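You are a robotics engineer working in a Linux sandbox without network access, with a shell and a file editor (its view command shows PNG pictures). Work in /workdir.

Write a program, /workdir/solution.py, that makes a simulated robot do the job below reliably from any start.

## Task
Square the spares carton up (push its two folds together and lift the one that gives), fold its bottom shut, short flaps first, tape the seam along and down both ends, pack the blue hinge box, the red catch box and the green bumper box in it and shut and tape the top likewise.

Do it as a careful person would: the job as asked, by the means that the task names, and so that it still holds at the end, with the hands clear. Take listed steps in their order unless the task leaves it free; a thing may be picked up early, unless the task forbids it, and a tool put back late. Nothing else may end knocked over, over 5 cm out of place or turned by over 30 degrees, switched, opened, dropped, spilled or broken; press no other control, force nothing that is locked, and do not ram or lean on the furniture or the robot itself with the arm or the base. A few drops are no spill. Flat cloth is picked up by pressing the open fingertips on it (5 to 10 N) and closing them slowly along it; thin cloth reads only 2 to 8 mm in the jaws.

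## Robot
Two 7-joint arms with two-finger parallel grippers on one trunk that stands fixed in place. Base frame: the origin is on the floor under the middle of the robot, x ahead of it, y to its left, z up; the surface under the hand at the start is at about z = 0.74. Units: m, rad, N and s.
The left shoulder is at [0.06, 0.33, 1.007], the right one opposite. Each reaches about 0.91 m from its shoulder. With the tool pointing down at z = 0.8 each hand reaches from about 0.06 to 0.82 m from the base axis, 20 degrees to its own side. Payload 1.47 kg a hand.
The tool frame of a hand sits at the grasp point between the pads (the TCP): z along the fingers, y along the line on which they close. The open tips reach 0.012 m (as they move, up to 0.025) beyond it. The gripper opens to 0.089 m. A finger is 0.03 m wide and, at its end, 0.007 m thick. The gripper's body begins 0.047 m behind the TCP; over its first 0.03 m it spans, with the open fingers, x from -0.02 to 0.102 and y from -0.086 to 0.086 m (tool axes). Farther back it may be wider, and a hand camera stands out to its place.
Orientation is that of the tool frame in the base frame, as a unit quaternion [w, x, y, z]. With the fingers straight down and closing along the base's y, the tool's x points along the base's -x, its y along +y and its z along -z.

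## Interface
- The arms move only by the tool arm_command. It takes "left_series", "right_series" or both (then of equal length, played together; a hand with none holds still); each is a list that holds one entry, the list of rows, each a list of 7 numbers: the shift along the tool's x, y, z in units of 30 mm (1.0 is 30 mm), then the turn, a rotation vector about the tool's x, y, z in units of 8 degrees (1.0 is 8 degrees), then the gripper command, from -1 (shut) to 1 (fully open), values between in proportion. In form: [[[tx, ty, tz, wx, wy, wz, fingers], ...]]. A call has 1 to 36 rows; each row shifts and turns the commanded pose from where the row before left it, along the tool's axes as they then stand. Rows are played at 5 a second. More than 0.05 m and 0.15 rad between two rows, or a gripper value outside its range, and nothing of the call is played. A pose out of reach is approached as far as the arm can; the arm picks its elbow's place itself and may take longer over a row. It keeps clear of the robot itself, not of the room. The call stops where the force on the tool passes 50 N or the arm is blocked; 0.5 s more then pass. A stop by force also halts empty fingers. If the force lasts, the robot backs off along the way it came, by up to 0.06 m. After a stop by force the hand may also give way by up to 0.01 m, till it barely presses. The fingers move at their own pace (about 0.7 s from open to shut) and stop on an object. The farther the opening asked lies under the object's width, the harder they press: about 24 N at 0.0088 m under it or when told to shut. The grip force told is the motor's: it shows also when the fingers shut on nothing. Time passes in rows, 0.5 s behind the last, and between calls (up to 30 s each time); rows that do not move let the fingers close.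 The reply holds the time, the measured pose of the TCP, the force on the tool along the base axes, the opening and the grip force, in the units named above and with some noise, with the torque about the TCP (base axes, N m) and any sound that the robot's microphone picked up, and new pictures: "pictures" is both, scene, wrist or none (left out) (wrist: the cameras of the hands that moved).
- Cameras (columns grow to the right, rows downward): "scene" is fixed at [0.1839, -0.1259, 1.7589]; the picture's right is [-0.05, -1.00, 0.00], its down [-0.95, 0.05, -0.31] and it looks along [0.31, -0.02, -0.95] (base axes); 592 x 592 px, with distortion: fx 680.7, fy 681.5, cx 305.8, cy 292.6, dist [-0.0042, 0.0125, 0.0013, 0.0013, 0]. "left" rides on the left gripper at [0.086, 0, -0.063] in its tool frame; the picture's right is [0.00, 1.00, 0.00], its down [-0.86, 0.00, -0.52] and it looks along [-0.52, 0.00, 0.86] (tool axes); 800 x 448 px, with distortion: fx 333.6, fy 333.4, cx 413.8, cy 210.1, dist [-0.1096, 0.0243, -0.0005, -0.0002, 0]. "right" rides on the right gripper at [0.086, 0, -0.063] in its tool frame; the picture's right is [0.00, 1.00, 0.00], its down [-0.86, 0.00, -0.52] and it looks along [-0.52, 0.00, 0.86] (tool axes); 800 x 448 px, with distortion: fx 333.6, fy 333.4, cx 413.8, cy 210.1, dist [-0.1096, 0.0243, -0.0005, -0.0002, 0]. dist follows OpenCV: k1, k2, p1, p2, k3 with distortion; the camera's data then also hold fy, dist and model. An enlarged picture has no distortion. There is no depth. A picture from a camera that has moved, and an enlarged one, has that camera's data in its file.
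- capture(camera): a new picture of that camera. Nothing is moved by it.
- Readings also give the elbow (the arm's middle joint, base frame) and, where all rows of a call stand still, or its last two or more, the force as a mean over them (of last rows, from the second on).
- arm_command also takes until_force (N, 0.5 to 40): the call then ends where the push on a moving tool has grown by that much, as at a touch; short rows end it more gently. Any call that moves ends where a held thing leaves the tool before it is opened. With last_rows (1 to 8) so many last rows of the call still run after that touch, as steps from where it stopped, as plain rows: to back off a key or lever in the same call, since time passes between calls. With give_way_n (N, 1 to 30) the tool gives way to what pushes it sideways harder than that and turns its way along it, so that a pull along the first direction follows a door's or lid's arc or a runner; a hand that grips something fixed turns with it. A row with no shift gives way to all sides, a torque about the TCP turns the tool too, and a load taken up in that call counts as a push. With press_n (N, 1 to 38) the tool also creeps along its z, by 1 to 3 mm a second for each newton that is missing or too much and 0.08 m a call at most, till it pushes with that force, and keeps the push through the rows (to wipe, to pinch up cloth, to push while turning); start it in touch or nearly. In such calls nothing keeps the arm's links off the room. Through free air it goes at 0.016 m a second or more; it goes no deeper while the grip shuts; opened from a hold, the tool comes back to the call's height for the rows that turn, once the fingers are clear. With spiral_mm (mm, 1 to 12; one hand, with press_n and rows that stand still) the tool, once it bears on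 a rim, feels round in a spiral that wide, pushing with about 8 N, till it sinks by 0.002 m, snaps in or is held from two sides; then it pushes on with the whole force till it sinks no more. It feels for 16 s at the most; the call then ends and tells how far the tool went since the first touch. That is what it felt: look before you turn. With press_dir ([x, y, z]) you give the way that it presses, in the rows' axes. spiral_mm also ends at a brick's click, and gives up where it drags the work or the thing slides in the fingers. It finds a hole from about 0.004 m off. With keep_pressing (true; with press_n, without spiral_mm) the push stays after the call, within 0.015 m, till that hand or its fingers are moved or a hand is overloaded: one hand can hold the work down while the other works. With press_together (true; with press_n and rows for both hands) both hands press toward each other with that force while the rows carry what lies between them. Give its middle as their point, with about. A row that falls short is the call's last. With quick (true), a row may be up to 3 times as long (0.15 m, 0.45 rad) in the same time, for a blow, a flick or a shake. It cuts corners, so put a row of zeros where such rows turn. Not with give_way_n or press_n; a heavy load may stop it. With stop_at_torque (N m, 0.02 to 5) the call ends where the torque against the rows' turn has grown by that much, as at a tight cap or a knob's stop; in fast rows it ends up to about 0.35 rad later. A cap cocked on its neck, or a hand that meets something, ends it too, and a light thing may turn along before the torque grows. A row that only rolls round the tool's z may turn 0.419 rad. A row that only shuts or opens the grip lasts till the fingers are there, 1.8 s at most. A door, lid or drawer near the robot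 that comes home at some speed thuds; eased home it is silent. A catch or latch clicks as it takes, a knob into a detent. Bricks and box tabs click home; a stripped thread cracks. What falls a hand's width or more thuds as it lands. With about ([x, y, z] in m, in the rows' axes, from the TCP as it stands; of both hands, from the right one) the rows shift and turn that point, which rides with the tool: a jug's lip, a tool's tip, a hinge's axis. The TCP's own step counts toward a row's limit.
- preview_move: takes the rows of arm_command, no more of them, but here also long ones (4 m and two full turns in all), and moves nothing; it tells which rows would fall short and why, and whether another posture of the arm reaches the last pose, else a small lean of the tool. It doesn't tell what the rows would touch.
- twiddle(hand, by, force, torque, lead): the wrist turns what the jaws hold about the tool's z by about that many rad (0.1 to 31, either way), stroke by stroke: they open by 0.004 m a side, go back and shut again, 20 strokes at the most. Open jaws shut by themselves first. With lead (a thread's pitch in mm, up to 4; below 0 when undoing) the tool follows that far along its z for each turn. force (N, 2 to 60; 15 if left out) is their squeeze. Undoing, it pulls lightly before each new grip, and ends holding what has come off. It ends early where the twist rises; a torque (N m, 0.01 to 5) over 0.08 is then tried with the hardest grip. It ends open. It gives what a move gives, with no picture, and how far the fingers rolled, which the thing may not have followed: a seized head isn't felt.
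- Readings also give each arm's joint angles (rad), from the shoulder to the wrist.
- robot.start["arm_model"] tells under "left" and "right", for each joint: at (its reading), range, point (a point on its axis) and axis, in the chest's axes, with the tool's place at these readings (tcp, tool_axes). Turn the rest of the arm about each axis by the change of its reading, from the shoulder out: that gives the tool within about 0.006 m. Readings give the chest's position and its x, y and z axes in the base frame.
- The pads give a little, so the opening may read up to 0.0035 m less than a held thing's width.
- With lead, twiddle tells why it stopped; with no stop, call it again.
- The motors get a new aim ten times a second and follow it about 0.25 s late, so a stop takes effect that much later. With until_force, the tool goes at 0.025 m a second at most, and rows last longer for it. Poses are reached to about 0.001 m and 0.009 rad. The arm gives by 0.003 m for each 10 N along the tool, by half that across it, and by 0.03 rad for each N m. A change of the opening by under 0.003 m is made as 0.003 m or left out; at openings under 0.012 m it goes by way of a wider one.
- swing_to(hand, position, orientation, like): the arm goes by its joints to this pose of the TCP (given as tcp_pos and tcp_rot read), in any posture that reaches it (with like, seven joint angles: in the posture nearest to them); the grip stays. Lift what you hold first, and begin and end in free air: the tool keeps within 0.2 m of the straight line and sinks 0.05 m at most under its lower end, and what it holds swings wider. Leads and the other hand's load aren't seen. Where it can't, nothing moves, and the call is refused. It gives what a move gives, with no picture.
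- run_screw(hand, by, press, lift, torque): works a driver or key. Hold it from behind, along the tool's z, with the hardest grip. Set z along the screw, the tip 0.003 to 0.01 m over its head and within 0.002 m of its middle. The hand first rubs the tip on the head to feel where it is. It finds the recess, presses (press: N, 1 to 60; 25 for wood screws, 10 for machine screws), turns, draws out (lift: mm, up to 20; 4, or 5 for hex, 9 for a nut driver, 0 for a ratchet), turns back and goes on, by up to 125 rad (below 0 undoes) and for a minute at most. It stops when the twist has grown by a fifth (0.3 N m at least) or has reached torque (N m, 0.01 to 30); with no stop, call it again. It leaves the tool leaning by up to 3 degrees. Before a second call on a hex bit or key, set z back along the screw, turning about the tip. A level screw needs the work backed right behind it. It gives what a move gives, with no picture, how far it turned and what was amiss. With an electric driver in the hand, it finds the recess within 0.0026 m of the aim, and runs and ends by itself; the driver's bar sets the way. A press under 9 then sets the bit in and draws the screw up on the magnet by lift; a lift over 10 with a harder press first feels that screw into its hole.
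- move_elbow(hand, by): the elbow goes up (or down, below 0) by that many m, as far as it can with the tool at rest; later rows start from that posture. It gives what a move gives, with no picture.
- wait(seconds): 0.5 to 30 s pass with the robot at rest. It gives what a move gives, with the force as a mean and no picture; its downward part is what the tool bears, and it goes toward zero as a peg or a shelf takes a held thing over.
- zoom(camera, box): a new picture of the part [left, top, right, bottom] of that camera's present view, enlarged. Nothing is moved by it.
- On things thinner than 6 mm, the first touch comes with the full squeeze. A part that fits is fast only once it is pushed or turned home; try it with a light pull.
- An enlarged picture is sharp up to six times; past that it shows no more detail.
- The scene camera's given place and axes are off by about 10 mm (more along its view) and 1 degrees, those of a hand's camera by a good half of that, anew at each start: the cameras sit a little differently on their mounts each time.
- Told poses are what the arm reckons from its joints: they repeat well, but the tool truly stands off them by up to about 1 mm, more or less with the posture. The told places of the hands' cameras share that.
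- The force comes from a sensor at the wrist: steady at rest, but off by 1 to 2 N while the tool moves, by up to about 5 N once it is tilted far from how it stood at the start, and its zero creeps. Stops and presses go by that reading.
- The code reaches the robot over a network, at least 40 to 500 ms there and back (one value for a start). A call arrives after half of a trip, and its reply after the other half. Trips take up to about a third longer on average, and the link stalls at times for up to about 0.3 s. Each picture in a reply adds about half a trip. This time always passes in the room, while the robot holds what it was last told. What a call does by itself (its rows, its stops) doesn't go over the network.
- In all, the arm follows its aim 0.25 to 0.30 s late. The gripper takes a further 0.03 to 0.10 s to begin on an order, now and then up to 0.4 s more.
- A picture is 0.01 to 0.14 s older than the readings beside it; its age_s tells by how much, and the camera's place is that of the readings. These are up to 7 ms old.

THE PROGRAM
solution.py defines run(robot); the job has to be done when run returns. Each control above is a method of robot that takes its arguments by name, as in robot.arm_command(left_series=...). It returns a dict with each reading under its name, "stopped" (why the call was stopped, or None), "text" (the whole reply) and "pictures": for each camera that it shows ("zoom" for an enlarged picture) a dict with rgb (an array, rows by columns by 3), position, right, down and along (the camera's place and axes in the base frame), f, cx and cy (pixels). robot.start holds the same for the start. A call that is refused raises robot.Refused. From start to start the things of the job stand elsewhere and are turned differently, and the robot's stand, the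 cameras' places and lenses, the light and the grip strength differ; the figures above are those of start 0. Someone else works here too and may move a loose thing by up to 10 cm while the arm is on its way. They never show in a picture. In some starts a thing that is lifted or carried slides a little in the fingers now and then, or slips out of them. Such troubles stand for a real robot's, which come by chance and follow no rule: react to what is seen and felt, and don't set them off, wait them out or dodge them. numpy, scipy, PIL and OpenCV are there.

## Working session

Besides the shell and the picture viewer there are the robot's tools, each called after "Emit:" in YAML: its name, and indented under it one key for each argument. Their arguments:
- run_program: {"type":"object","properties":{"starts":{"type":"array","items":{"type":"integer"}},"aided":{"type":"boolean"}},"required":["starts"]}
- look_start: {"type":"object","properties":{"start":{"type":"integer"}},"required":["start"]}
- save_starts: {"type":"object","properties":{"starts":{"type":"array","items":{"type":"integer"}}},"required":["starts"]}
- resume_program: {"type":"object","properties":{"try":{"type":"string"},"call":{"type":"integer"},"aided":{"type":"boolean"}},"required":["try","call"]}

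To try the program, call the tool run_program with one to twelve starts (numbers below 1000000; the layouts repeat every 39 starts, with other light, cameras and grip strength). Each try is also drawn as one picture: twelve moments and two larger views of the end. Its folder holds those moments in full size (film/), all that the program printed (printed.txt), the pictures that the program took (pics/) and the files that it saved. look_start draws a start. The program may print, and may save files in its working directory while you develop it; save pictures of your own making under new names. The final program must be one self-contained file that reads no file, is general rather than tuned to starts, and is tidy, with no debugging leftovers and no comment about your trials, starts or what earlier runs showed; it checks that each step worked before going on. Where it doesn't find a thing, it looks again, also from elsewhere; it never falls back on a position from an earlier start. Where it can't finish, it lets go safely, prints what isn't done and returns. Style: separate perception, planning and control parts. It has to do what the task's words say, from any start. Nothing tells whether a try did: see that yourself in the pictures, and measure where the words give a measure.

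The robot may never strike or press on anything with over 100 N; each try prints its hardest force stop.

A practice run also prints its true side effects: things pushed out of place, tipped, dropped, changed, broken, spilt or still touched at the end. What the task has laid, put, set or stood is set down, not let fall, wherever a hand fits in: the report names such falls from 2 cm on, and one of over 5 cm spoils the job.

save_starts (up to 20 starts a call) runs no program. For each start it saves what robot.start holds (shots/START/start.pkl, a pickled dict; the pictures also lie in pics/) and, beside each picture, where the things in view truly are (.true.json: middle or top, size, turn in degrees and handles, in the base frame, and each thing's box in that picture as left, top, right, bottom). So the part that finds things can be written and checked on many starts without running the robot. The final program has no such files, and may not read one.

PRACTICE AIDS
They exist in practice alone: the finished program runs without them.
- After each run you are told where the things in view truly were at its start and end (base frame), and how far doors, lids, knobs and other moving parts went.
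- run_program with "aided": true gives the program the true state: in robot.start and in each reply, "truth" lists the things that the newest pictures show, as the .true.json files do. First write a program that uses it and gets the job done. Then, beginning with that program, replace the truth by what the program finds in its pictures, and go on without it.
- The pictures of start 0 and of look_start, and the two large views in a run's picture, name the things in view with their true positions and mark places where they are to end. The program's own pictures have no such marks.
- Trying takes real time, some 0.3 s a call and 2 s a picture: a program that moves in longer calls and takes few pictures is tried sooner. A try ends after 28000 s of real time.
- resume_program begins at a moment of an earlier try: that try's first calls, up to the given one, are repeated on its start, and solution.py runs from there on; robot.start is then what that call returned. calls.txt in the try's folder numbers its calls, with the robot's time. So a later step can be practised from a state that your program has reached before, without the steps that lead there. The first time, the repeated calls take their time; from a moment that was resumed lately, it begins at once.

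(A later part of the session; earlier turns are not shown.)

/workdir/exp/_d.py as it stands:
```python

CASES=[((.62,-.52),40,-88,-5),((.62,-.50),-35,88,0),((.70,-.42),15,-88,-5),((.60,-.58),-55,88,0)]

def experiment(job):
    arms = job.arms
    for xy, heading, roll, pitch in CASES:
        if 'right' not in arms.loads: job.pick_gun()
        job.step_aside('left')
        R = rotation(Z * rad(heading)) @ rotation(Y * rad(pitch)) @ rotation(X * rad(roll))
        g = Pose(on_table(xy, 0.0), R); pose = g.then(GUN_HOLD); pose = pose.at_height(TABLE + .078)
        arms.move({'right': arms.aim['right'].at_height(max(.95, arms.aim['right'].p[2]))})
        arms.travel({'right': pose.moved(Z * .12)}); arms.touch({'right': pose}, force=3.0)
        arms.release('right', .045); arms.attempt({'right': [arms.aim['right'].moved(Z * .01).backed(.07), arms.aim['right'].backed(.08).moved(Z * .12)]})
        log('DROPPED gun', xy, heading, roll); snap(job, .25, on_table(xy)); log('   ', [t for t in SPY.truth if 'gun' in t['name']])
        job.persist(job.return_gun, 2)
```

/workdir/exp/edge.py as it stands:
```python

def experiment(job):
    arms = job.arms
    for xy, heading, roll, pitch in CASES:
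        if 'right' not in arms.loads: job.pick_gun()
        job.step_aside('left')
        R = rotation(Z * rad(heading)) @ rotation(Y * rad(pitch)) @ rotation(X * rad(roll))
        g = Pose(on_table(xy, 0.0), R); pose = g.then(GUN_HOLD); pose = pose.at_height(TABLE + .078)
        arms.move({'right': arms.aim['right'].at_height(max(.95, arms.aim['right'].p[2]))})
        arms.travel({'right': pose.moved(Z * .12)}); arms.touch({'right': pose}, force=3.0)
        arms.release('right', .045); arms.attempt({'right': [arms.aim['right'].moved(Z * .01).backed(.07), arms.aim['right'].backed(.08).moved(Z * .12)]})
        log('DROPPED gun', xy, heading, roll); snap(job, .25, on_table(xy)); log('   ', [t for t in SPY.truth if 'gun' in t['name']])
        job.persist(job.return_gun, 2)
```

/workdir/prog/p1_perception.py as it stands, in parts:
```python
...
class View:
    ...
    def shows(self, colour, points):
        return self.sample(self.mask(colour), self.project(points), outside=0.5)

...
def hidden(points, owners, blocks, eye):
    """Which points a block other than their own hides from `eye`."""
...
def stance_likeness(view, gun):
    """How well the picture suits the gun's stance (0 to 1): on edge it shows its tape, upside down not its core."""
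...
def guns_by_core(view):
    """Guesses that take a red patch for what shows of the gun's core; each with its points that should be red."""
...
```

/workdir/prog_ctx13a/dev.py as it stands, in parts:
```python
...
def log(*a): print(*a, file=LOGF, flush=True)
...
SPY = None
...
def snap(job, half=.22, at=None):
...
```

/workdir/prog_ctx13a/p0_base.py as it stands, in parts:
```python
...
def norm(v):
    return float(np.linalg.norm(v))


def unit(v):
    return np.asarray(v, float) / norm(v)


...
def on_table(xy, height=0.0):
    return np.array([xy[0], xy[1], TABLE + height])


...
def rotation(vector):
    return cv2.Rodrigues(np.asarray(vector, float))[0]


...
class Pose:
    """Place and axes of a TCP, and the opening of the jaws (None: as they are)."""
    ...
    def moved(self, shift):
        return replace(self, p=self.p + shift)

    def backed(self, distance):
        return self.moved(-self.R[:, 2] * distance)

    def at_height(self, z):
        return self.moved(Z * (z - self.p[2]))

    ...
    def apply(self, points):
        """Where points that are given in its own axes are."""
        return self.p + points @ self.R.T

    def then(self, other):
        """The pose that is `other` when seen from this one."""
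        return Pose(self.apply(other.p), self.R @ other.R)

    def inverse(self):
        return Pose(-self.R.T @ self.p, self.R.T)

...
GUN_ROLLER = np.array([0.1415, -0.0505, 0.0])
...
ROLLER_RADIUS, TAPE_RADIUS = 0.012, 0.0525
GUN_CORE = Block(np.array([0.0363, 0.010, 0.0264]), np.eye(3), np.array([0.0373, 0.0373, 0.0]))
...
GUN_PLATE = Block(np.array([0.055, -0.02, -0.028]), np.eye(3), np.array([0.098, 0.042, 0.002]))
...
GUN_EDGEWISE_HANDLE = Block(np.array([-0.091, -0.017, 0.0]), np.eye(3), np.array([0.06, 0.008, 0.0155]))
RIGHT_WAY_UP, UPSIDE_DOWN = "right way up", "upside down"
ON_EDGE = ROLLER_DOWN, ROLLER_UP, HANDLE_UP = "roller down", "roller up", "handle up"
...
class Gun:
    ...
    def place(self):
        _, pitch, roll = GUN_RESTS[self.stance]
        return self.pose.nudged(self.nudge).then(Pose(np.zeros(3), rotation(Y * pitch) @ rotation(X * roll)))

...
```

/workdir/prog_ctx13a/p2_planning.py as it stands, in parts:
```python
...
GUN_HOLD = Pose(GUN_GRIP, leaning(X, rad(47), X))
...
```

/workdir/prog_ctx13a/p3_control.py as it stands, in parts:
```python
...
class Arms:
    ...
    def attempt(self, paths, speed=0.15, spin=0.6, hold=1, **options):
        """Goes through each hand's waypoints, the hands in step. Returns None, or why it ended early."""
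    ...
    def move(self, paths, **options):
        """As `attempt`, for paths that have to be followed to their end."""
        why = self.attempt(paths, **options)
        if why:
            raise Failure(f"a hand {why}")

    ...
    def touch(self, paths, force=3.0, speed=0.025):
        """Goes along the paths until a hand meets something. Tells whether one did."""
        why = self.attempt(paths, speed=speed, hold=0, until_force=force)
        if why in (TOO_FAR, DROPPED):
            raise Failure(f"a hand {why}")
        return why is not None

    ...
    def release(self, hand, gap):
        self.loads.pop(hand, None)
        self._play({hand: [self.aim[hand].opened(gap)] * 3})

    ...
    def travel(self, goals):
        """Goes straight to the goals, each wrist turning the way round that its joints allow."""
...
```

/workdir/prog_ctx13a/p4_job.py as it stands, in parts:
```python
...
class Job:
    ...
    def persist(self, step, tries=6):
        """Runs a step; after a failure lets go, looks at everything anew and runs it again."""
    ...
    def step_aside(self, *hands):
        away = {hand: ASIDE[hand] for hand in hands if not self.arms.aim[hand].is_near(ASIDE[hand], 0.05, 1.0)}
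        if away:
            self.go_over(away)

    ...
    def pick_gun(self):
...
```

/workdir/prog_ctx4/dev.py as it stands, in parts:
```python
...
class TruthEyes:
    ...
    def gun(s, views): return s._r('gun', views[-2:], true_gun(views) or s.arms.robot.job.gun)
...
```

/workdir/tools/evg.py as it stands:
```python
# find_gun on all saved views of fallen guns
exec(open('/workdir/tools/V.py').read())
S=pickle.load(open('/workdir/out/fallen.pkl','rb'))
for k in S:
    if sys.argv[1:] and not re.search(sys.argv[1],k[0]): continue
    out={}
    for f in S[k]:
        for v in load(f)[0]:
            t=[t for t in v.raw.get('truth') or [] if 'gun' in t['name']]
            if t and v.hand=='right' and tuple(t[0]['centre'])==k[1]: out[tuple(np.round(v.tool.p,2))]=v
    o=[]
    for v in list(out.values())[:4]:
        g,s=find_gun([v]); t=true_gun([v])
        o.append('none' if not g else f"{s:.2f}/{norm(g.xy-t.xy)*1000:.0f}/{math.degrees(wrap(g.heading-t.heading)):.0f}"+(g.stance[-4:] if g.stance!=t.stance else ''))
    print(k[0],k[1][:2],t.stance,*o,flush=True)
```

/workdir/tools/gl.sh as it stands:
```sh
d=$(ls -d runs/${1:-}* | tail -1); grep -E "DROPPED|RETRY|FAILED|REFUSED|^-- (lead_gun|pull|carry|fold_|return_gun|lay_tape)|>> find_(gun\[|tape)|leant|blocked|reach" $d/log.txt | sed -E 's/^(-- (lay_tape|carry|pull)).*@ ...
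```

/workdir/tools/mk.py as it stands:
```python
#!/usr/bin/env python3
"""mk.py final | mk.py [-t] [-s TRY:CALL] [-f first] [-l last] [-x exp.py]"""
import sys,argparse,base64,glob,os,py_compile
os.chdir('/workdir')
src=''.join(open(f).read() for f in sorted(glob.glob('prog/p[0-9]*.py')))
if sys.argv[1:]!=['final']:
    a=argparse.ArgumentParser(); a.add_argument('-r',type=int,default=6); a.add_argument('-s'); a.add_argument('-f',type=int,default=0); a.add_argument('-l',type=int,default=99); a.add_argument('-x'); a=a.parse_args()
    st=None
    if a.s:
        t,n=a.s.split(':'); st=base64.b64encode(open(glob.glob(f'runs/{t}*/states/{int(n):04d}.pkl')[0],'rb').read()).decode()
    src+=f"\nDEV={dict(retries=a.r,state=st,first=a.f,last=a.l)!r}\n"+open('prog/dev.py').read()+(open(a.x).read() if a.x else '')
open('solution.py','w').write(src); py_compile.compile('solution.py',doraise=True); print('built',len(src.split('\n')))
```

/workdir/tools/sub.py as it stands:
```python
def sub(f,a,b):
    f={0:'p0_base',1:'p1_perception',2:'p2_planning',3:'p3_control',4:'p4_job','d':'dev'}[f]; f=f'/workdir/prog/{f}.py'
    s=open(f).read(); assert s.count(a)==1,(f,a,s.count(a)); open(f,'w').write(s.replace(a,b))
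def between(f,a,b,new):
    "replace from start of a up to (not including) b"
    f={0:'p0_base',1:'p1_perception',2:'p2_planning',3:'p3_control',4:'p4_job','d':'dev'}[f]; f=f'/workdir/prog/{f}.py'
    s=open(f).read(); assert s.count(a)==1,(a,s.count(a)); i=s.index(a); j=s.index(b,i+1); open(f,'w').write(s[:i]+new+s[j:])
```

```bash
cd /workdir && python3 tools/evh.py '095_start206\(0.793' ; python3 tools/gw.py '095_start206\(0.793|063_'; grep -n "def true_gun" -A14 prog/dev.py
```

```text
095_start206 roller up (0.684,-0.502,0.995)
063_start29 roller down {'centre': [0.637, -0.476, 0.786], 'yaw': -4.0, 'tilt': 90, 'handles': [[0.546, -0.471, 0.758]]} (0.607,-0.403,1.002)
063_start29 roller down {'centre': [0.637, -0.476, 0.786], 'yaw': -4.0, 'tilt': 90, 'handles': [[0.546, -0.471, 0.758]]} (0.579,-0.330,1.122)
063_start29 roller down {'centre': [0.637, -0.476, 0.786], 'yaw': -4.0, 'tilt': 90, 'handles': [[0.546, -0.471, 0.758]]} (0.699,-0.329,1.122)
095_start206 roller up {'centre': [0.793, -0.514, 0.789], 'yaw': 151.0, 'tilt': 90, 'handles': [[0.874, -0.559, 0.772]]} (0.684,-0.502,0.995)
095_start206 roller up {'centre': [0.793, -0.514, 0.789], 'yaw': 151.0, 'tilt': 90, 'handles': [[0.874, -0.559, 0.772]]} (0.685,-0.508,0.994)
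67:def true_gun(views):
68-    t = next((t for k, t in things(views).items() if 'tape gun' in k), None)
69-    return Gun.lying(np.array(t['centre'][:2]), rad(t['yaw']), [RIGHT_WAY_UP, HANDLE_UP if t["handles"][0][2] > .85 else ROLLER_UP if t["handles"][0][2] > .765 else ROLLER_DOWN, UPSIDE_DOWN][round(t['tilt'] / 90)]) if t else None
70-def true_hold(view):
71-    t = next((t for k, t in things([view]).items() if 'tape gun' in k), None); p, R = view.tool.p, view.tool.R
72-    if not t: return None
73-    c = R.T @ (np.array(t['centre']) - p); h = R.T @ (np.array(t['handles'][0]) - p)
74-    v = GUN_HOLD.R.T @ Y; u = c - h; u = unit(u - v * (u @ v)); G = np.c_[u, v, np.cross(u, v)]
75-    return Pose(-G.T @ c, G.T)
76-
77-SPY = None
78-COUNT = {}
79-def enc(o):
80-    if isinstance(o, (Carton, Box, Gun, Pose, Grasp, Camera, TableEdges)): return ('@', type(o).__name__, {k: enc(v) for k, v in o.__dict__.items()})
81-    if isinstance(o, dict): return {k: enc(v) for k, v in o.items()}Traceback (most recent call last):
  File "/workdir/tools/evh.py", line 19, in <module>
    for g,s,a,b,c in fs[:3]+[f for f in fs[3:] if f[0].stance==t.stance][:1]+[(tr[0],0,tr[1],0,stance_likeness(v,tr[0]))]:
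        ^^^^^^^^^
ValueError: not enough values to unpack (expected 5, got 2)
```

View /workdir/out/m.png

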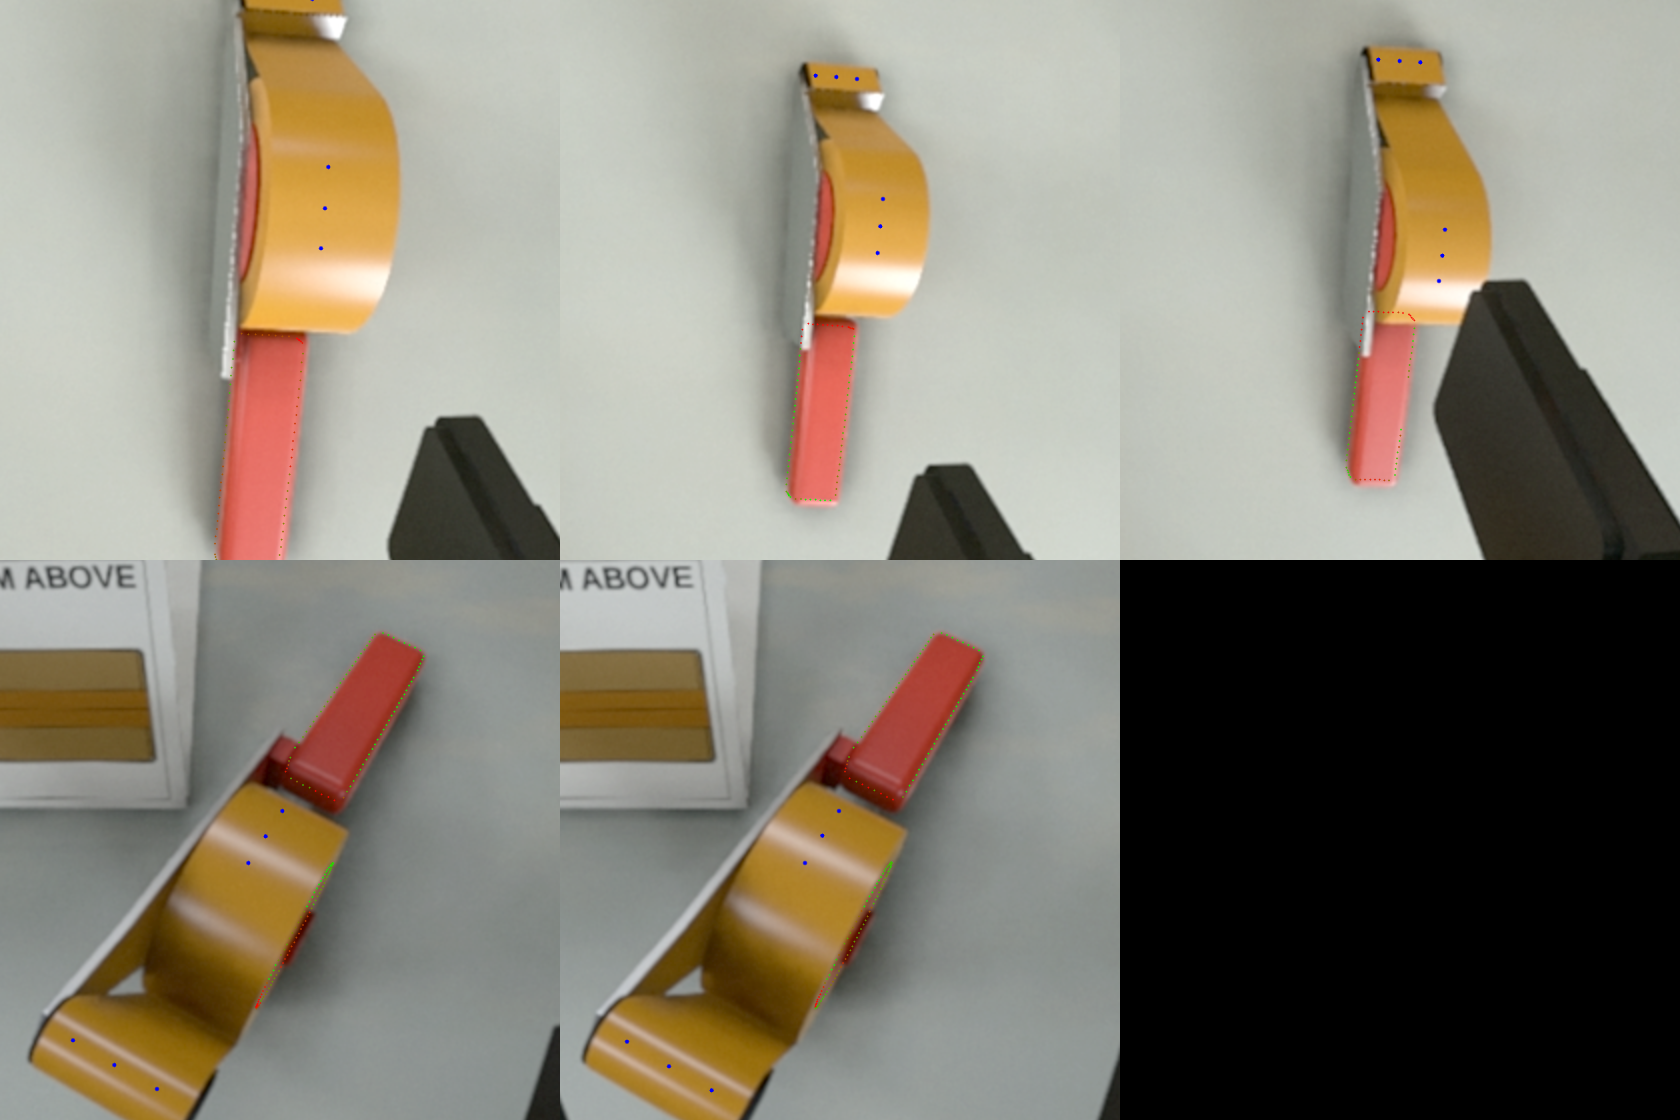

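```bash
cd /workdir && cat > /tmp/e3.py <<'EOF'
exec(open('/workdir/tools/sub.py').read())
between(1,'def stance_likeness(','def guns_by_core(','''def stance_likeness(view, gun):
    """How well the picture suits the gun's stance (0 to 1): on edge it shows its tape, upside down not its core."""
    def share(colour, points):
        return view.shows(colour, gun.place.apply(points)).mean() if len(points) else 0.0
    hub, offsets = GUN_CORE.middle * [1, 1, 0], np.array([[-0.015], [0.0], [0.015]])
    if gun.stance not in ON_EDGE:
        return 1.0 if gun.stance == RIGHT_WAY_UP else 1 - share("red", hub - [0, 0.005, 0.028] + X * offsets)
    eye = gun.place.inverse().apply(view.eye.p)
    roll = np.vstack([hub + way * TAPE_RADIUS + Z * offsets for way in map(level, np.arange(0, 2 * pi, pi / 12))
                      if way @ unit(eye - hub) > min(0.35, 0.9 * norm(unit(eye - hub)[:2]))])
    roll = roll[~hidden(roll, -1, [GUN_PLATE, GUN_EDGEWISE_HANDLE], eye)]
    roller = GUN_ROLLER + Z * offsets
    return (min(1.0, share("tape", roll) / 0.75) * (0.6 + 0.4 * share("tape", roller))
            * (1 - 0.4 * share("tape", roller + X * 0.03)))


''')
EOF
python3 /tmp/e3.py; time python3 tools/evg.py '063|087|094|095|start29'
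```

```text
062_start29 (0.496, -0.307) upside down 0.61/5/0 0.12/571/-133y up
063_start29 (0.637, -0.476) roller down 0.83/3/0 0.76/5/0 0.69/4/1
064_start29 (0.615, -0.341) upside down 0.51/8/1 0.81/3/0 0.64/4/0
064_start29 (0.574, -0.479) upside down 0.39/2/2 0.84/2/1 0.69/4/-0
064_start29 (0.75, -0.272) upside down 0.52/9/1 0.63/7/0 0.61/6/1
064_start29 (0.579, -0.485) upside down 0.22/17/-14r up 0.83/2/1 0.67/4/-1
087_start120 (0.765, 0.097) roller up 0.93/1/-1 0.84/1/-1
094_start207 (0.562, -0.492) roller up 0.62/3/0 0.14/797/-151y up 0.85/3/-0 0.36/10/-1
094_start207 (0.541, -0.641) roller up 0.89/3/-0 0.79/2/-0 0.70/3/-0 0.58/2/-0
094_start207 (0.546, -0.653) roller up 0.84/3/-0 0.83/1/-0 0.57/2/-1
094_start207 (0.546, -0.654) roller up 0.71/4/-0 0.82/3/-0 0.57/3/-0 0.83/4/-0
094_start207 (0.549, -0.684) roller down 0.30/8/1r up 0.14/28/-8r up
094_start207 (0.544, -0.711) roller down 0.11/27/-172e up
095_start206 (0.573, -0.542) roller up 0.72/1/-0 0.45/7/-2
095_start206 (0.799, -0.503) roller up 0.81/5/-1 0.60/6/-0 0.69/8/1
095_start206 (0.793, -0.514) roller up 0.54/8/-4down 0.59/1/0
095_start206 (0.643, -0.524) roller up 0.53/8/0 0.63/6/1 0.68/7/-1
095_start206 (0.612, -0.564) handle up 0.16/6/0 0.45/1/1 0.19/22/-81r up 0.14/34/-34r up
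real	1m10.604s
user	1m10.369s
sys	0m0.456s
```

```bash
cd /workdir && cat > /tmp/e4.py <<'EOF'
exec(open('/workdir/tools/sub.py').read())
between(1,'    eye = gun.place.inverse().apply(view.eye.p)','def guns_by_core(','''    eye, roller = gun.place.inverse().apply(view.eye.p), GUN_ROLLER + Z * offsets
    roll = [hub + way * TAPE_RADIUS + Z * offsets for way in map(level, np.arange(0, 2 * pi, pi / 12))
            if way @ unit(eye - hub) > 0.35]
    tape = np.vstack(roll + [roller] * (1 + len(roll)))  # the two count alike
    tape = tape[~hidden(tape, -1, [GUN_PLATE, GUN_EDGEWISE_HANDLE], eye)]
    return min(1.0, share("tape", tape) / 0.75) * (1 - 0.2 * share("tape", roller + X * 0.022))


''')
EOF
python3 /tmp/e4.py; time python3 tools/evg.py '063|087|094|095'
```

```text
063_start29 (0.637, -0.476) roller down 0.83/3/0 0.76/5/0 0.69/4/1
087_start120 (0.765, 0.097) roller up 0.93/1/-1 0.92/1/-1
094_start207 (0.562, -0.492) roller up 0.62/3/0 0.14/797/-151y up 0.91/3/-0 0.36/10/-1
094_start207 (0.541, -0.641) roller up 0.89/3/-0 0.79/2/-0 0.70/3/-0 0.75/2/-0
094_start207 (0.546, -0.653) roller up 0.84/3/-0 0.79/1/-0 0.75/2/-1
094_start207 (0.546, -0.654) roller up 0.71/4/-0 0.82/3/-0 0.76/3/-0 0.83/4/-0
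094_start207 (0.549, -0.684) roller down 0.31/8/1r up 0.12/9/-0r up
094_start207 (0.544, -0.711) roller down 0.07/27/-172e up
095_start206 (0.573, -0.542) roller up 0.72/1/-0 0.51/7/-2
095_start206 (0.799, -0.503) roller up 0.81/5/-1 0.75/6/-0 0.69/8/1
095_start206 (0.793, -0.514) roller up 0.71/8/-4down 0.66/9/-4down
095_start206 (0.643, -0.524) roller up 0.62/8/0 0.78/6/1 0.73/7/-1
095_start206 (0.612, -0.564) handle up 0.42/6/0 0.54/1/1 0.22/22/-81r up 0.18/209/141down
real	0m51.083s
user	0m50.921s
sys	0m0.369s
```

```bash
cd /workdir && cat > /tmp/e5.py <<'EOF'
exec(open('/workdir/tools/sub.py').read())
sub(1,''' * (1 - 0.2 * share("tape", roller + X * 0.022))''','')
EOF
python3 /tmp/e5.py; python3 tools/lint.py 1
(echo; echo "CASES=[((.62,-.52),40,-88,-5),((.62,-.50),-35,88,0),((.70,-.42),15,-88,-5),((.60,-.58),-55,88,0)]"; cat exp/edge.py) > exp/_d.py; python3 tools/mk.py -r 3 -s 094_start206:195 -x exp/_d.py
```

```text
default never overridden solve rounds
default never overridden persist tries
2299 lines; >120: 0 max 120
built 2490
```

Emit:
resume_program:
  try: "094_start206"
  call: 195
  aided: true

```text
start 206: the program ran to its end; ended at 999 s after 244 calls; force stops 0; side effects: spares tape gun on the floor; picture: runs/096_start206/film.png
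truly, at the start (base frame, m): spares carton middle [0.593, -0.067, 0.742], turned -88.0 degrees; blue hinge box middle [0.654, 0.103, 0.758], turned -27.0 degrees; spares carton inside top [0.549, -0.069, 0.813], turned -88.0 degrees; red catch box middle [0.796, 0.136, 0.759], turned 10.0 degrees; green bumper box middle [0.719, 0.22, 0.754], turned -153.0 degrees; spares carton back bottom flap middle [0.512, -0.21, 0.751], turned to 0.0 degrees (shut 90.0, open 0.0); spares carton front bottom flap middle [0.507, -0.07, 0.742], turned to 0.0 degrees (shut 90.0, open 0.0); spares carton left bottom flap middle [0.51, -0.04, 0.748], turned to 0.0 degrees (shut 90.0, open 0.0); spares carton left wall middle [0.592, -0.037, 0.748], turned to 2.0 degrees (shut 90.0, open 0.0); spares carton back wall middle [0.598, -0.207, 0.751], turned to 178.0 degrees (shut 90.0, open 0.0); spares carton left top flap middle [0.675, -0.034, 0.748], turned to 0.0 degrees (shut 90.0, open 0.0)
truly, at the end (base frame, m): spares carton middle [0.434, -0.044, 0.861], turned -101.0 degrees; blue hinge box middle [0.652, 0.32, 0.758], turned 11.0 degrees; spares carton inside top [0.505, -0.057, 0.906], turned -101.0 degrees; red catch box middle [0.531, 0.32, 0.759], turned 55.0 degrees; green bumper box middle [0.719, 0.22, 0.754], turned -153.0 degrees; spares carton left bottom flap middle [0.515, 0.005, 0.908], turned to 90.0 degrees (shut 90.0, open 0.0); spares carton right bottom flap middle [0.493, -0.125, 0.906], turned to 92.8 degrees (shut 90.0, open 0.0); spares carton left wall middle [0.523, 0.04, 0.861], turned to 87.3 degrees (shut 90.0, open 0.0); spares carton front bottom flap middle [0.469, -0.05, 0.912], turned to 90.3 degrees (shut 90.0, open 0.0); spares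 carton right wall middle [0.485, -0.16, 0.861], turned to 87.3 degrees (shut 90.0, open 0.0); spares carton back bottom flap middle [0.539, -0.07, 0.912], turned to 90.1 degrees (shut 90.0, open 0.0); spares carton left top flap middle [0.523, 0.04, 0.779], turned to 0.0 degrees (shut 90.0, open 0.0); spares carton right top flap middle [0.485, -0.16, 0.779], turned to -0.0 degrees (shut 90.0, open 0.0); spares carton back wall middle [0.574, -0.076, 0.861], turned to 92.7 degrees (shut 90.0, open 0.0); spares carton front top flap middle [0.435, -0.044, 0.775], turned to 1.0 degrees (shut 90.0, open 0.0)
truly, parts that move: spares carton back bottom flap turns from 90 (shut) to 0 (open) degrees: 0 at the start, 0 to 90.1 on the way, 90.1 at the end; spares carton front bottom flap turns from 90 (shut) to 0 (open) degrees: 0 at the start, 0 to 90.3 on the way, 90.3 at the end; spares carton left bottom flap turns from 90 (shut) to 0 (open) degrees: 0 at the start, 0 to 90 on the way, 90 at the end; spares carton left wall turns from 90 (shut) to 0 (open) degrees: 2 at the start, 2 to 87.3 on the way, 87.3 at the end; spares carton back wall turns from 90 (shut) to 0 (open) degrees: 178 at the start, 92.7 to 178 on the way, 92.7 at the end; spares carton left top flap turns from 90 (shut) to 0 (open) degrees: 0 at the start, 0 to 0 on the way, 0 at the end; spares carton right bottom flap turns from 90 (shut) to 0 (open) degrees: 92.8 at the start, 92.8 to 92.8 on the way, 92.8 at the end; spares carton right wall turns from 90 (shut) to 0 (open) degrees: 87.3 at the start, 87.3 to 87.3 on the way, 87.3 at the end
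retry @385 the tape gun was nowhere to be seen | return_gun>search
retry @425 the tape gun was nowhere to be seen | return_gun>search
FAILED Failure('the tape gun was nowhere to be seen') experiment>return_gun>search
```

```bash
cd /workdir && sh tools/gl.sh "" 90
```

```text
DROPPED gun (0.62, -0.52) 40 -88
-- return_gun @203
  >> find_gun[2] gun (0.5527,-0.5624,0.7890) h6.3 roller up s=0.74 ERR (-0.3,-1.4) h0.3 
  >> find_gun[1] gun (0.5530,-0.5690,0.7860) h3.0 roller down s=0.53 ERR (-0.0,-8.0) h-3.0 roller up
  >> find_gun[1] gun (0.5528,-0.5624,0.7890) h6.4 roller up s=0.74 ERR (-0.2,-1.4) h0.4 
-- carry @219
  >> find_gun[1] gun (0.5596,-0.5649,0.7890) h3.9 roller up s=0.54 ERR (6.6,-3.9) h-2.1 
  >> find_gun[1] gun (0.5528,-0.5629,0.7890) h6.5 roller up s=0.74 ERR (-0.2,-1.9) h0.5 
-- lead_gun right @238
[246] 590s x6 |r F(-0.3,-0.2,0.5) e(-11,-8,-8) !! right hand out of reach, : row 5 (row 5: the arm is stretched; short by 0.016 m 
  >> find_gun[1] gun (0.5551,-0.5728) h-3.8 s=0.90 ERR (-0.9,-0.8) h0.2 
  >> find_gun[1] gun (0.5549,-0.5727) h-3.8 s=0.90 ERR (-1.1,-0.7) h0.2 
-- lead_gun right @254
  >> find_gun[1] gun (0.5783,-0.4836) h25.4 s=0.88 ERR (-0.7,-0.6) h-0.6 
  >> find_gun[1] gun (0.5787,-0.4839) h25.9 s=0.92 ERR (-0.3,-0.9) h-0.1 
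  >> find_gun[1] gun (0.5789,-0.4843) h25.8 s=0.93 ERR (-0.1,-1.3) h-0.2 
DROPPED gun (0.62, -0.5) -35 88
-- return_gun @285
  >> find_gun[2] gun (0.7864,-0.4417) h139.7 s=0.87 ERR (-1.6,2.3) h0.7 
  >> find_gun[1] gun (0.7872,-0.4438) h139.3 s=0.86 ERR (-0.8,0.2) h0.3 
-- lead_gun right @296
  >> find_gun[1] gun (0.5792,-0.4802) h25.2 s=0.81 ERR (-2.8,-0.2) h0.2 
  >> find_gun[1] gun (0.5810,-0.4811) h25.3 s=0.91 ERR (-1.0,-1.1) h0.3 
  >> find_gun[1] gun (0.5804,-0.4817) h25.0 s=0.88 ERR (-1.6,-1.7) h0.0 
DROPPED gun (0.7, -0.42) 15 -88
-- return_gun @328
  >> find_gun[2] gun (0.4721,-0.4832) h-30.7 s=0.74 ERR (0.1,-0.2) h0.3 
  >> find_gun[1] gun (0.4711,-0.4837) h-31.3 s=0.90 ERR (-0.9,-0.7) h-0.3 
-- lead_gun right @341
  >> find_gun[1] gun (0.5799,-0.4789) h24.2 s=0.80 ERR (-1.1,-0.9) h-0.8 
  >> find_gun[1] gun (0.5802,-0.4787) h25.0 s=0.92 ERR (-0.8,-0.7) h0.0 
  >> find_gun[1] gun (0.5806,-0.4794) h25.0 s=0.93 ERR (-0.4,-1.4) h-0.0 
DROPPED gun (0.6, -0.58) -55 88
-- return_gun @372
  >> find_gun[2] gun (0.5212,0.2781) h-111.0 s=0.08
  >> find_gun[2] gun (0.5245,0.2782) h-94.3 s=0.09
  >> find_gun[2] gun (0.5199,0.1758,0.7890) h-83.6 roller up s=0.17
!!!! RETRY Failure('the tape gun was nowhere to be seen') return_gun>search
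-- return_gun @386
  >> find_gun[2] gun (0.5175,0.2810) h-101.5 s=0.08
  >> find_gun[2] gun (0.5256,0.2790) h-95.2 s=0.09
  >> find_gun[2] gun (0.5181,0.1729,0.7890) h-84.3 roller up s=0.13
-- return_gun @413
  >> find_gun[2] gun (0.5138,0.2802) h-96.5 s=0.09
  >> find_gun[2] gun (0.5053,0.2127) h32.7 s=0.08
  >> find_gun[2] gun (0.5182,0.1771,0.7890) h-84.1 roller up s=0.19
!!!! RETRY Failure('the tape gun was nowhere to be seen') return_gun>search
-- return_gun @426
  >> find_gun[2] gun (0.5219,0.2797) h-111.0 s=0.09
  >> find_gun[2] gun (0.5249,0.2780) h-96.5 s=0.09
  >> find_gun[2] gun (0.5178,0.1783,0.7890) h-84.1 roller up s=0.22
FAILED Failure('the tape gun was nowhere to be seen') in experiment>return_gun>search
```

```bash
cd /workdir && cat > exp/edge2.py <<'EOF'

def experiment(job):
    arms = job.arms
    for xy, heading, roll, pitch, height in CASES:
        if 'right' not in arms.loads: job.pick_gun()
        job.step_aside('left')
        R = rotation(Z * rad(heading)) @ rotation(Y * rad(pitch)) @ rotation(X * rad(roll))
        pose = Pose(on_table(xy, height), R).then(GUN_HOLD)
        arms.move({'right': arms.aim['right'].at_height(max(1.0, arms.aim['right'].p[2]))})
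        arms.travel({'right': pose.moved(Z * .10)}); arms.touch({'right': pose.moved(-Z * .005)}, force=2.5)
        arms.release('right', .04); arms.attempt({'right': [arms.aim['right'].backed(.07)]}, speed=.04); arms.attempt({'right': [arms.aim['right'].backed(.01).moved(Z * .12)]})
        log('DROPPED gun', xy, heading, roll); snap(job, .25, on_table(xy)); log('   ', [t for t in SPY.truth if 'gun' in t['name']])
        job.persist(job.return_gun, 2)
EOF
(echo; echo "CASES=[((.64,-.47),-30,90,12,.088),((.64,-.47),30,-90,49,.087),((.66,-.45),-10,90,8,.08),((.62,-.45),70,-90,49,.087)]"; cat exp/edge2.py) > exp/_d.py; python3 tools/mk.py -r 3 -s 094_start206:195 -x exp/_d.py
```

```text
built 2490
```

Emit:
resume_program:
  try: "094_start206"
  call: 195
  aided: true

```text
start 206: the program ran to its end; ended at 1011 s after 275 calls; force stops 0; side effects: none; picture: runs/097_start206/film.png
truly, at the start (base frame, m): spares carton middle [0.593, -0.067, 0.742], turned -88.0 degrees; blue hinge box middle [0.654, 0.103, 0.758], turned -27.0 degrees; spares carton inside top [0.549, -0.069, 0.813], turned -88.0 degrees; red catch box middle [0.796, 0.136, 0.759], turned 10.0 degrees; green bumper box middle [0.719, 0.22, 0.754], turned -153.0 degrees; spares carton back bottom flap middle [0.512, -0.21, 0.751], turned to 0.0 degrees (shut 90.0, open 0.0); spares carton front bottom flap middle [0.507, -0.07, 0.742], turned to 0.0 degrees (shut 90.0, open 0.0); spares carton left bottom flap middle [0.51, -0.04, 0.748], turned to 0.0 degrees (shut 90.0, open 0.0); spares carton left wall middle [0.592, -0.037, 0.748], turned to 2.0 degrees (shut 90.0, open 0.0); spares carton back wall middle [0.598, -0.207, 0.751], turned to 178.0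 degrees (shut 90.0, open 0.0); spares carton left top flap middle [0.675, -0.034, 0.748], turned to 0.0 degrees (shut 90.0, open 0.0)
truly, at the end (base frame, m): spares carton middle [0.434, -0.045, 0.861], turned -101.0 degrees; blue hinge box middle [0.652, 0.32, 0.758], turned 11.0 degrees; spares carton inside top [0.505, -0.058, 0.906], turned -101.0 degrees; red catch box middle [0.531, 0.32, 0.759], turned 55.0 degrees; green bumper box middle [0.719, 0.22, 0.754], turned -153.0 degrees; red tape gun middle [0.924, -0.694, 0.789], turned 151.0 degrees; leaflet middle [0.93, -0.255, 0.873], turned -92.0 degrees
truly, parts that move: spares carton back bottom flap turns from 90 (shut) to 0 (open) degrees: 0 at the start, 0 to 90.1 on the way, 90.1 at the end; spares carton front bottom flap turns from 90 (shut) to 0 (open) degrees: 0 at the start, 0 to 90.3 on the way, 90.3 at the end; spares carton left bottom flap turns from 90 (shut) to 0 (open) degrees: 0 at the start, 0 to 90 on the way, 90 at the end; spares carton left wall turns from 90 (shut) to 0 (open) degrees: 2 at the start, 2 to 87.3 on the way, 87.3 at the end; spares carton back wall turns from 90 (shut) to 0 (open) degrees: 178 at the start, 92.7 to 178 on the way, 92.7 at the end; spares carton left top flap turns from 90 (shut) to 0 (open) degrees: 0 at the start, 0 to 0 on the way, 0 at the end; spares carton right bottom flap turns from 90 (shut) to 0 (open) degrees: 92.8 at the start, 92.8 to 92.8 on the way, 92.8 at the end; spares carton right wall turns from 90 (shut) to 0 (open) degrees: 87.3 at the start, 87.3 to 87.3 on the way, 87.3 at the end
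retry @405 something red lies out of reach | return_gun>lead_gun_home>pull_path
retry @453 something red lies out of reach | return_gun>lead_gun_home>pull_path
FAILED Failure('something red lies out of reach') experiment>return_gun>lead_gun_home>pull_path
```

```bash
cd /workdir && sh tools/gl.sh "" 90
```

```text
DROPPED gun (0.64, -0.47) -30 90
-- return_gun @204
  >> find_gun[2] gun (0.7731,-0.6083,0.7890) h154.3 roller up s=0.76
  >> find_gun[1] gun (0.7704,-0.6073,0.7890) h153.5 roller up s=0.84 ERR (-4.6,2.7) h0.5 
-- carry @219
  >> find_gun[1] gun (0.7699,-0.6072,0.7890) h153.5 roller up s=0.84 ERR (-5.1,2.8) h0.5 
-- pull @239
  >> find_gun[1] gun (0.7788,-0.6138,0.7890) h150.1 roller up s=0.83 ERR (-5.2,3.2) h0.1 
-- pull @253
  >> find_gun[1] gun (0.7900,-0.6187,0.7890) h148.7 roller up s=0.79 ERR (-4.0,4.3) h-0.3 
-- pull @267
  >> find_gun[1] gun (0.8018,-0.6264,0.7890) h148.9 roller up s=0.82 ERR (-3.2,2.6) h-0.1 
-- pull @280
  >> find_gun[1] gun (0.8150,-0.6345,0.7890) h148.4 roller up s=0.82 ERR (-2.0,2.5) h-0.6 
-- pull @293
  >> find_gun[1] gun (0.8311,-0.6434,0.7890) h148.3 roller up s=0.90 ERR (1.1,1.6) h-0.7 
-- pull @306
  >> find_gun[1] gun (0.9333,-0.6669,0.8270) h156.4 handle up s=0.18 ERR (88.3,-12.9) h7.4 roller up
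  >> find_gun[1] gun (0.8306,-0.6441,0.7890) h146.9 roller up s=0.26
  >> find_gun[1] gun (0.8441,-0.6523,0.7890) h149.1 roller up s=0.78
-- pull @324
  >> find_gun[1] gun (0.8704,-0.6505,0.7890) h139.5 roller up s=0.09 ERR (10.4,12.5) h-9.5 
  >> find_gun[1] gun (0.9086,-0.7240,0.7860) h151.1 roller down s=0.12
  >> find_gun[1] gun (0.8581,-0.6611,0.7890) h149.4 roller up s=0.75
-- pull @341
  >> find_gun[1] gun (0.9559,-0.6826,0.8270) h171.8 handle up s=0.09 ERR (80.9,-10.6) h22.8 roller up
  >> find_gun[1] gun (0.5122,0.2792) h-95.5 s=0.11
  >> find_gun[1] gun (0.8733,-0.6697,0.7890) h149.1 roller up s=0.71
-- pull @359
  >> find_gun[1] gun (0.9029,-0.6801,0.8270) h-35.0 handle up s=0.25 ERR (2.9,3.9) h176.0 roller up
  >> find_gun[1] gun (0.5214,0.2797) h-110.8 s=0.08
  >> find_gun[1] gun (0.8979,-0.6813,0.7890) h149.7 roller up s=0.69
  >> find_gun[1] gun (0.8960,-0.6763,0.8270) h-38.5 handle up s=0.19 ERR (-4.0,7.7) h172.5 roller up
  >> find_gun[1] gun (0.5210,0.2782) h-109.9 s=0.08
  >> find_gun[1] gun (0.8986,-0.6817,0.7890) h149.7 roller up s=0.69
-- pull @388
  >> find_gun[1] gun (0.9233,-0.6953,0.7890) h151.7 roller up s=0.63 ERR (-0.7,-1.3) h0.7 
  >> find_gun[1] gun (0.9238,-0.6949,0.7890) h151.5 roller up s=0.64 ERR (-0.2,-0.9) h0.5 
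-- return_gun @407
  >> find_gun[2] gun (0.5216,0.2789) h-110.9 s=0.09
  >> find_gun[2] gun (0.9207,-0.6958,0.7890) h154.2 roller up s=0.52
  >> find_gun[2] gun (0.5180,0.1777,0.7890) h-84.1 roller up s=0.22
  >> find_gun[1] gun (0.9257,-0.6963,0.7890) h151.8 roller up s=0.65 ERR (1.7,-2.3) h0.8 
-- return_gun @440
  >> find_gun[2] gun (0.5132,0.2794) h-95.4 s=0.09
  >> find_gun[2] gun (0.9203,-0.6945,0.7890) h153.4 roller up s=0.59
  >> find_gun[1] gun (0.9246,-0.6973,0.7890) h152.5 roller up s=0.66 ERR (0.6,-3.3) h1.5 
-- return_gun @455
  >> find_gun[2] gun (0.5145,0.2799) h-96.4 s=0.09
  >> find_gun[2] gun (0.9200,-0.6904,0.7890) h150.9 roller up s=0.59
  >> find_gun[1] gun (0.9247,-0.6968,0.7890) h152.2 roller up s=0.65 ERR (0.7,-2.8) h1.2 
```

```bash
cd /workdir && cat prog/p3_control.py; grep -n "upper_edge\|GUN_HANDLE_DEPTH\|roll_of" prog/*.py | cut -c1-150
```

```text
# ======================================================================================
# Control
# ======================================================================================

ROW_SECONDS, ROW_SHIFT, ROW_TURN, MOST_ROWS = 0.2, 0.03, rad(8), 36
TOUCHED, BLOCKED, TOO_FAR, DROPPED = "met something", "was blocked", "could not reach", "lost what it held"


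class Arms:
    """Moves the two hands along paths given in the base frame, and keeps the latest readings."""

    def __init__(self, robot):
        self.robot = robot
        self.readings = dict(robot.start)
        self.models = {hand: ArmModel(robot.start, hand) for hand in HANDS}
        self.aim = {hand: self.pose(hand) for hand in HANDS}
        self.loads = {}  # the width of what a hand holds

    # ---- readings

    def _note(self, reply):
        self.readings.update(reply)
        return reply

    def pose(self, hand):
        w, x, y, z = self.readings[hand + "_tcp_rot"]
        return Pose(np.array(self.readings[hand + "_tcp_pos"]), Rotation.from_quat([x, y, z, w]).as_matrix(),
                    min(self.readings[hand + "_finger_gap"], OPEN))

    def forces(self):
        return {hand: np.array(self.readings[hand + "_ft_force"]) for hand in HANDS}

    def joints(self, hand):
        return np.array(self.readings[hand + "_joint angles"])

    def picture(self, hand):
        return self._note(self.robot.capture(camera=hand))["pictures"][hand]

    def wait(self, seconds):
        self._note(self.robot.wait(seconds=seconds))

    # ---- playing rows

    def _settle(self, *hands):
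        """Takes the measured poses as the commanded ones, as the robot does after a stop."""
        for hand in hands:
            self.aim[hand] = self.pose(hand).opened(self.aim[hand].gap)

    def _rows(self, hand, poses):
        rows = []
        for pose in poses:
            last = self.aim[hand]
            self.aim[hand] = pose = pose.opened(last.gap if pose.gap is None else pose.gap)
            shift = last.R.T @ (pose.p - last.p) / ROW_SHIFT
            turn = rotation_vector(last.R.T @ pose.R) / ROW_TURN
            rows.append([*shift.tolist(), *turn.tolist(), float(np.clip(2 * pose.gap / OPEN - 1, -1, 1))])
        return rows

    def _lost_a_load(self):
        before = len(self.loads)
        self.loads = {hand: width for hand, width in self.loads.items() if self.pose(hand).gap > width / 2}
        return len(self.loads) < before

    def _play(self, paths, **options):
        """Plays one pose a row. Returns None, or why it ended early."""
        row, count = 0, len(next(iter(paths.values())))
        while row < count:
            series = {hand + "_series": [self._rows(hand, path[row:row + MOST_ROWS])] for hand, path in paths.items()}
            reply = self._note(self.robot.arm_command(pictures="none", **series, **options))
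            stopped, too_far = reply["stopped"], "out of reach" in reply["text"]
            self._settle(*(HANDS if stopped else paths if too_far else ()))
            if self._lost_a_load():
                return DROPPED
            if not stopped:
                if too_far:
                    return TOO_FAR
                row += MOST_ROWS
            elif "left the tool" in stopped:  # also told when fingers merely cease to press on something
                row += max(int(re.search(r"row (\d+)", stopped).group(1)) - 1, 0)
            else:
                return TOUCHED if "as much as was asked" in stopped else BLOCKED
        return None

    # ---- moves

    def attempt(self, paths, speed=0.15, spin=0.6, hold=1, **options):
        """Goes through each hand's waypoints, the hands in step. Returns None, or why it ended early."""
        paths = {hand: path if isinstance(path, list) else [path] for hand, path in paths.items()}
        rows = {hand: [] for hand in paths}
        here = {hand: self.aim[hand] for hand in paths}
        for i in range(max(map(len, paths.values()))):
            there = {hand: path[min(i, len(path) - 1)] for hand, path in paths.items()}
            turns = {hand: rotation_vector(here[hand].R.T @ there[hand].R) for hand in paths}
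            seconds = max(max(norm(there[hand].p - here[hand].p) / speed, norm(turns[hand]) / spin) for hand in paths)
            steps = max(1, math.ceil(seconds / ROW_SECONDS))
            for hand in paths:
                a, b = here[hand], there[hand]
                rows[hand] += [Pose(a.p + (b.p - a.p) * s, a.R @ rotation(turns[hand] * s), b.gap)
                               for s in np.arange(1, steps + 1) / steps]
            here = there
        return self._play({hand: path + path[-1:] * hold for hand, path in rows.items()}, **options)

    def move(self, paths, **options):
        """As `attempt`, for paths that have to be followed to their end."""
        why = self.attempt(paths, **options)
        if why:
            raise Failure(f"a hand {why}")

    def approach(self, paths, force=7.0):
        """Goes slowly along paths that should be free, but are not if something has been moved."""
        self.move(paths, speed=0.025, until_force=force)

    def touch(self, paths, force=3.0, speed=0.025):
        """Goes along the paths until a hand meets something. Tells whether one did."""
        why = self.attempt(paths, speed=speed, hold=0, until_force=force)
        if why in (TOO_FAR, DROPPED):
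            raise Failure(f"a hand {why}")
        return why is not None

    def push(self, wanted, most, free=None, give=0.0006):
        """Shifts the hands in short steps until each pushes as wanted: {hand: [(direction, force), ...]}.

        No hand goes farther than `most`. `free` is what the hands felt before they touched,
        and `give` about how far they yield for each newton.
        """
        free, start = free or self.forces(), dict(self.aim)
        pushes = [(hand, way, force) for hand in wanted for way, force in wanted[hand]]
        slack = np.array([0.8 + 0.06 * force for _, _, force in pushes])
        gains, last = np.full(len(pushes), give), np.zeros(len(pushes))
        for _ in range(20):
            missing = np.array([force + (self.forces()[hand] - free[hand]) @ way for hand, way, force in pushes])
            steps = np.clip(missing * gains, -0.006, 0.006) * (abs(missing) > slack)
            gains[steps * last < 0] /= 3
            last = np.where(steps == 0, last, steps)
            if abs(steps).max() < 0.0003:
                return
            goals = {hand: self.aim[hand] for hand in wanted}
            for (hand, way, _), step in zip(pushes, steps):
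                goals[hand] = goals[hand].moved(way * step)
            if any(norm(goals[hand].p - start[hand].p) > most for hand in wanted):
                break
            self.move(goals, speed=0.03)
        if np.any(missing > 2 * slack):
            raise Failure("a hand found nothing to push on")

    def grip(self, hand, width):
        """Shuts the jaws. Tells whether they hold something of this width."""
        self._play({hand: [self.aim[hand].opened(SHUT)] * 3})
        if abs(self.pose(hand).gap - width) < 0.005:
            self.loads[hand] = width
        return hand in self.loads

    def release(self, hand, gap):
        self.loads.pop(hand, None)
        self._play({hand: [self.aim[hand].opened(gap)] * 3})

    def set_down(self, hand, pose, gap):
        """Lowers what the hand holds from just above `pose` until it stands, and opens the jaws to `gap`."""
        self.touch({hand: pose.moved(-Z * 0.012).opened(None)}, force=2.5, speed=0.015)
        self.release(hand, gap)

    # ---- through free air

    def stretch(self, goals, **options):
        """Goes straight toward the goals, as far as the arms reach."""
        why = goals and self.attempt({hand: self.models[hand].within_reach(goals[hand]) for hand in goals}, **options)
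        if why in (BLOCKED, DROPPED):
            raise Failure(f"a hand {why}")

    def rise(self, hands, height, speed=0.2):
        """Lifts those of the hands that are lower straight up to `height`."""
        self.stretch({hand: self.aim[hand].at_height(height) for hand in hands if self.aim[hand].p[2] < height - 0.005},
                     speed=speed, hold=0)

    def travel(self, goals):
        """Goes straight to the goals, each wrist turning the way round that its joints allow."""
        planned = {hand: self.models[hand].posture(goal, self.joints(hand))[0] for hand, goal in goals.items()}
        paths = {hand: self.models[hand].transit(self.aim[hand], goal, self.joints(hand), planned[hand])
                 for hand, goal in goals.items()}
        why = TOO_FAR
        if all(paths.values()):
            count = max(map(len, paths.values()))
            why = self._play({hand: path + path[-1:] * (count + 2 - len(path)) for hand, path in paths.items()})
        if why in (BLOCKED, DROPPED):
            raise Failure(f"a hand {why}")
        for hand, goal in goals.items():
            if why:
                self.swing(hand, goal)
            elif hand not in self.loads and is_contorted(self.joints(hand), planned[hand]):
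                with suppress(Failure):
                    self.swing(hand, goal)
            self._settle(hand)

    def go_over(self, goals, height):
        """Rises to `height`, and travels at no less to above the goals."""
        self.rise(goals, height)
        self.travel({hand: self.models[hand].within_reach(goal.at_height(max(goal.p[2], height)))
                     for hand, goal in goals.items()})

    def raise_elbows(self):
        """Takes up the usual posture again where an upper arm has rolled aside, which would bring its forearm low."""
        for hand in HANDS:
            if abs(self.joints(hand)[2] - self.models[hand].posture(self.aim[hand])[0][2]) > 0.2:
                self.swing(hand, self.aim[hand])

    def swing(self, hand, goal):
        """Goes to `goal` by the joints, into the arm's usual posture."""
        x, y, z, w = Rotation.from_matrix(goal.R).as_quat().tolist()
        like, _ = self.models[hand].posture(goal)
        try:
            self._note(self.robot.swing_to(hand=hand, position=goal.p.tolist(), orientation=[w, x, y, z],
                                           like=like.tolist()))
        except self.robot.Refused as refusal:
            raise Failure(f"the {hand} arm found no way ({refusal})") from None
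        self._settle(hand)
        self.move({hand: goal})
        self._settle(hand)
prog/p0_base.py:278:GUN_HANDLE_WIDTH, GUN_HANDLE_DEPTH = 0.022, 0.033
prog/p0_base.py:312:    def upper_edge(self):
prog/p2_planning.py:354:        axes = frame(X * sin(lean) - gun.upper_edge * cos(lean), camera)
prog/p2_planning.py:355:        hold = Pose(GUN_HANDLE.middle + gun.upper_edge * 0.014, axes)
prog/p2_planning.py:379:def roll_of(gun):
prog/p4_job.py:543:            self.pull(*pull_path(roll_of(gun), goal, obstacles, scene.edges, models))
prog/p4_job.py:548:        widths = [GUN_HANDLE_WIDTH, GUN_HANDLE_DEPTH][::-1 if gun.stance in ON_EDGE else 1]
```

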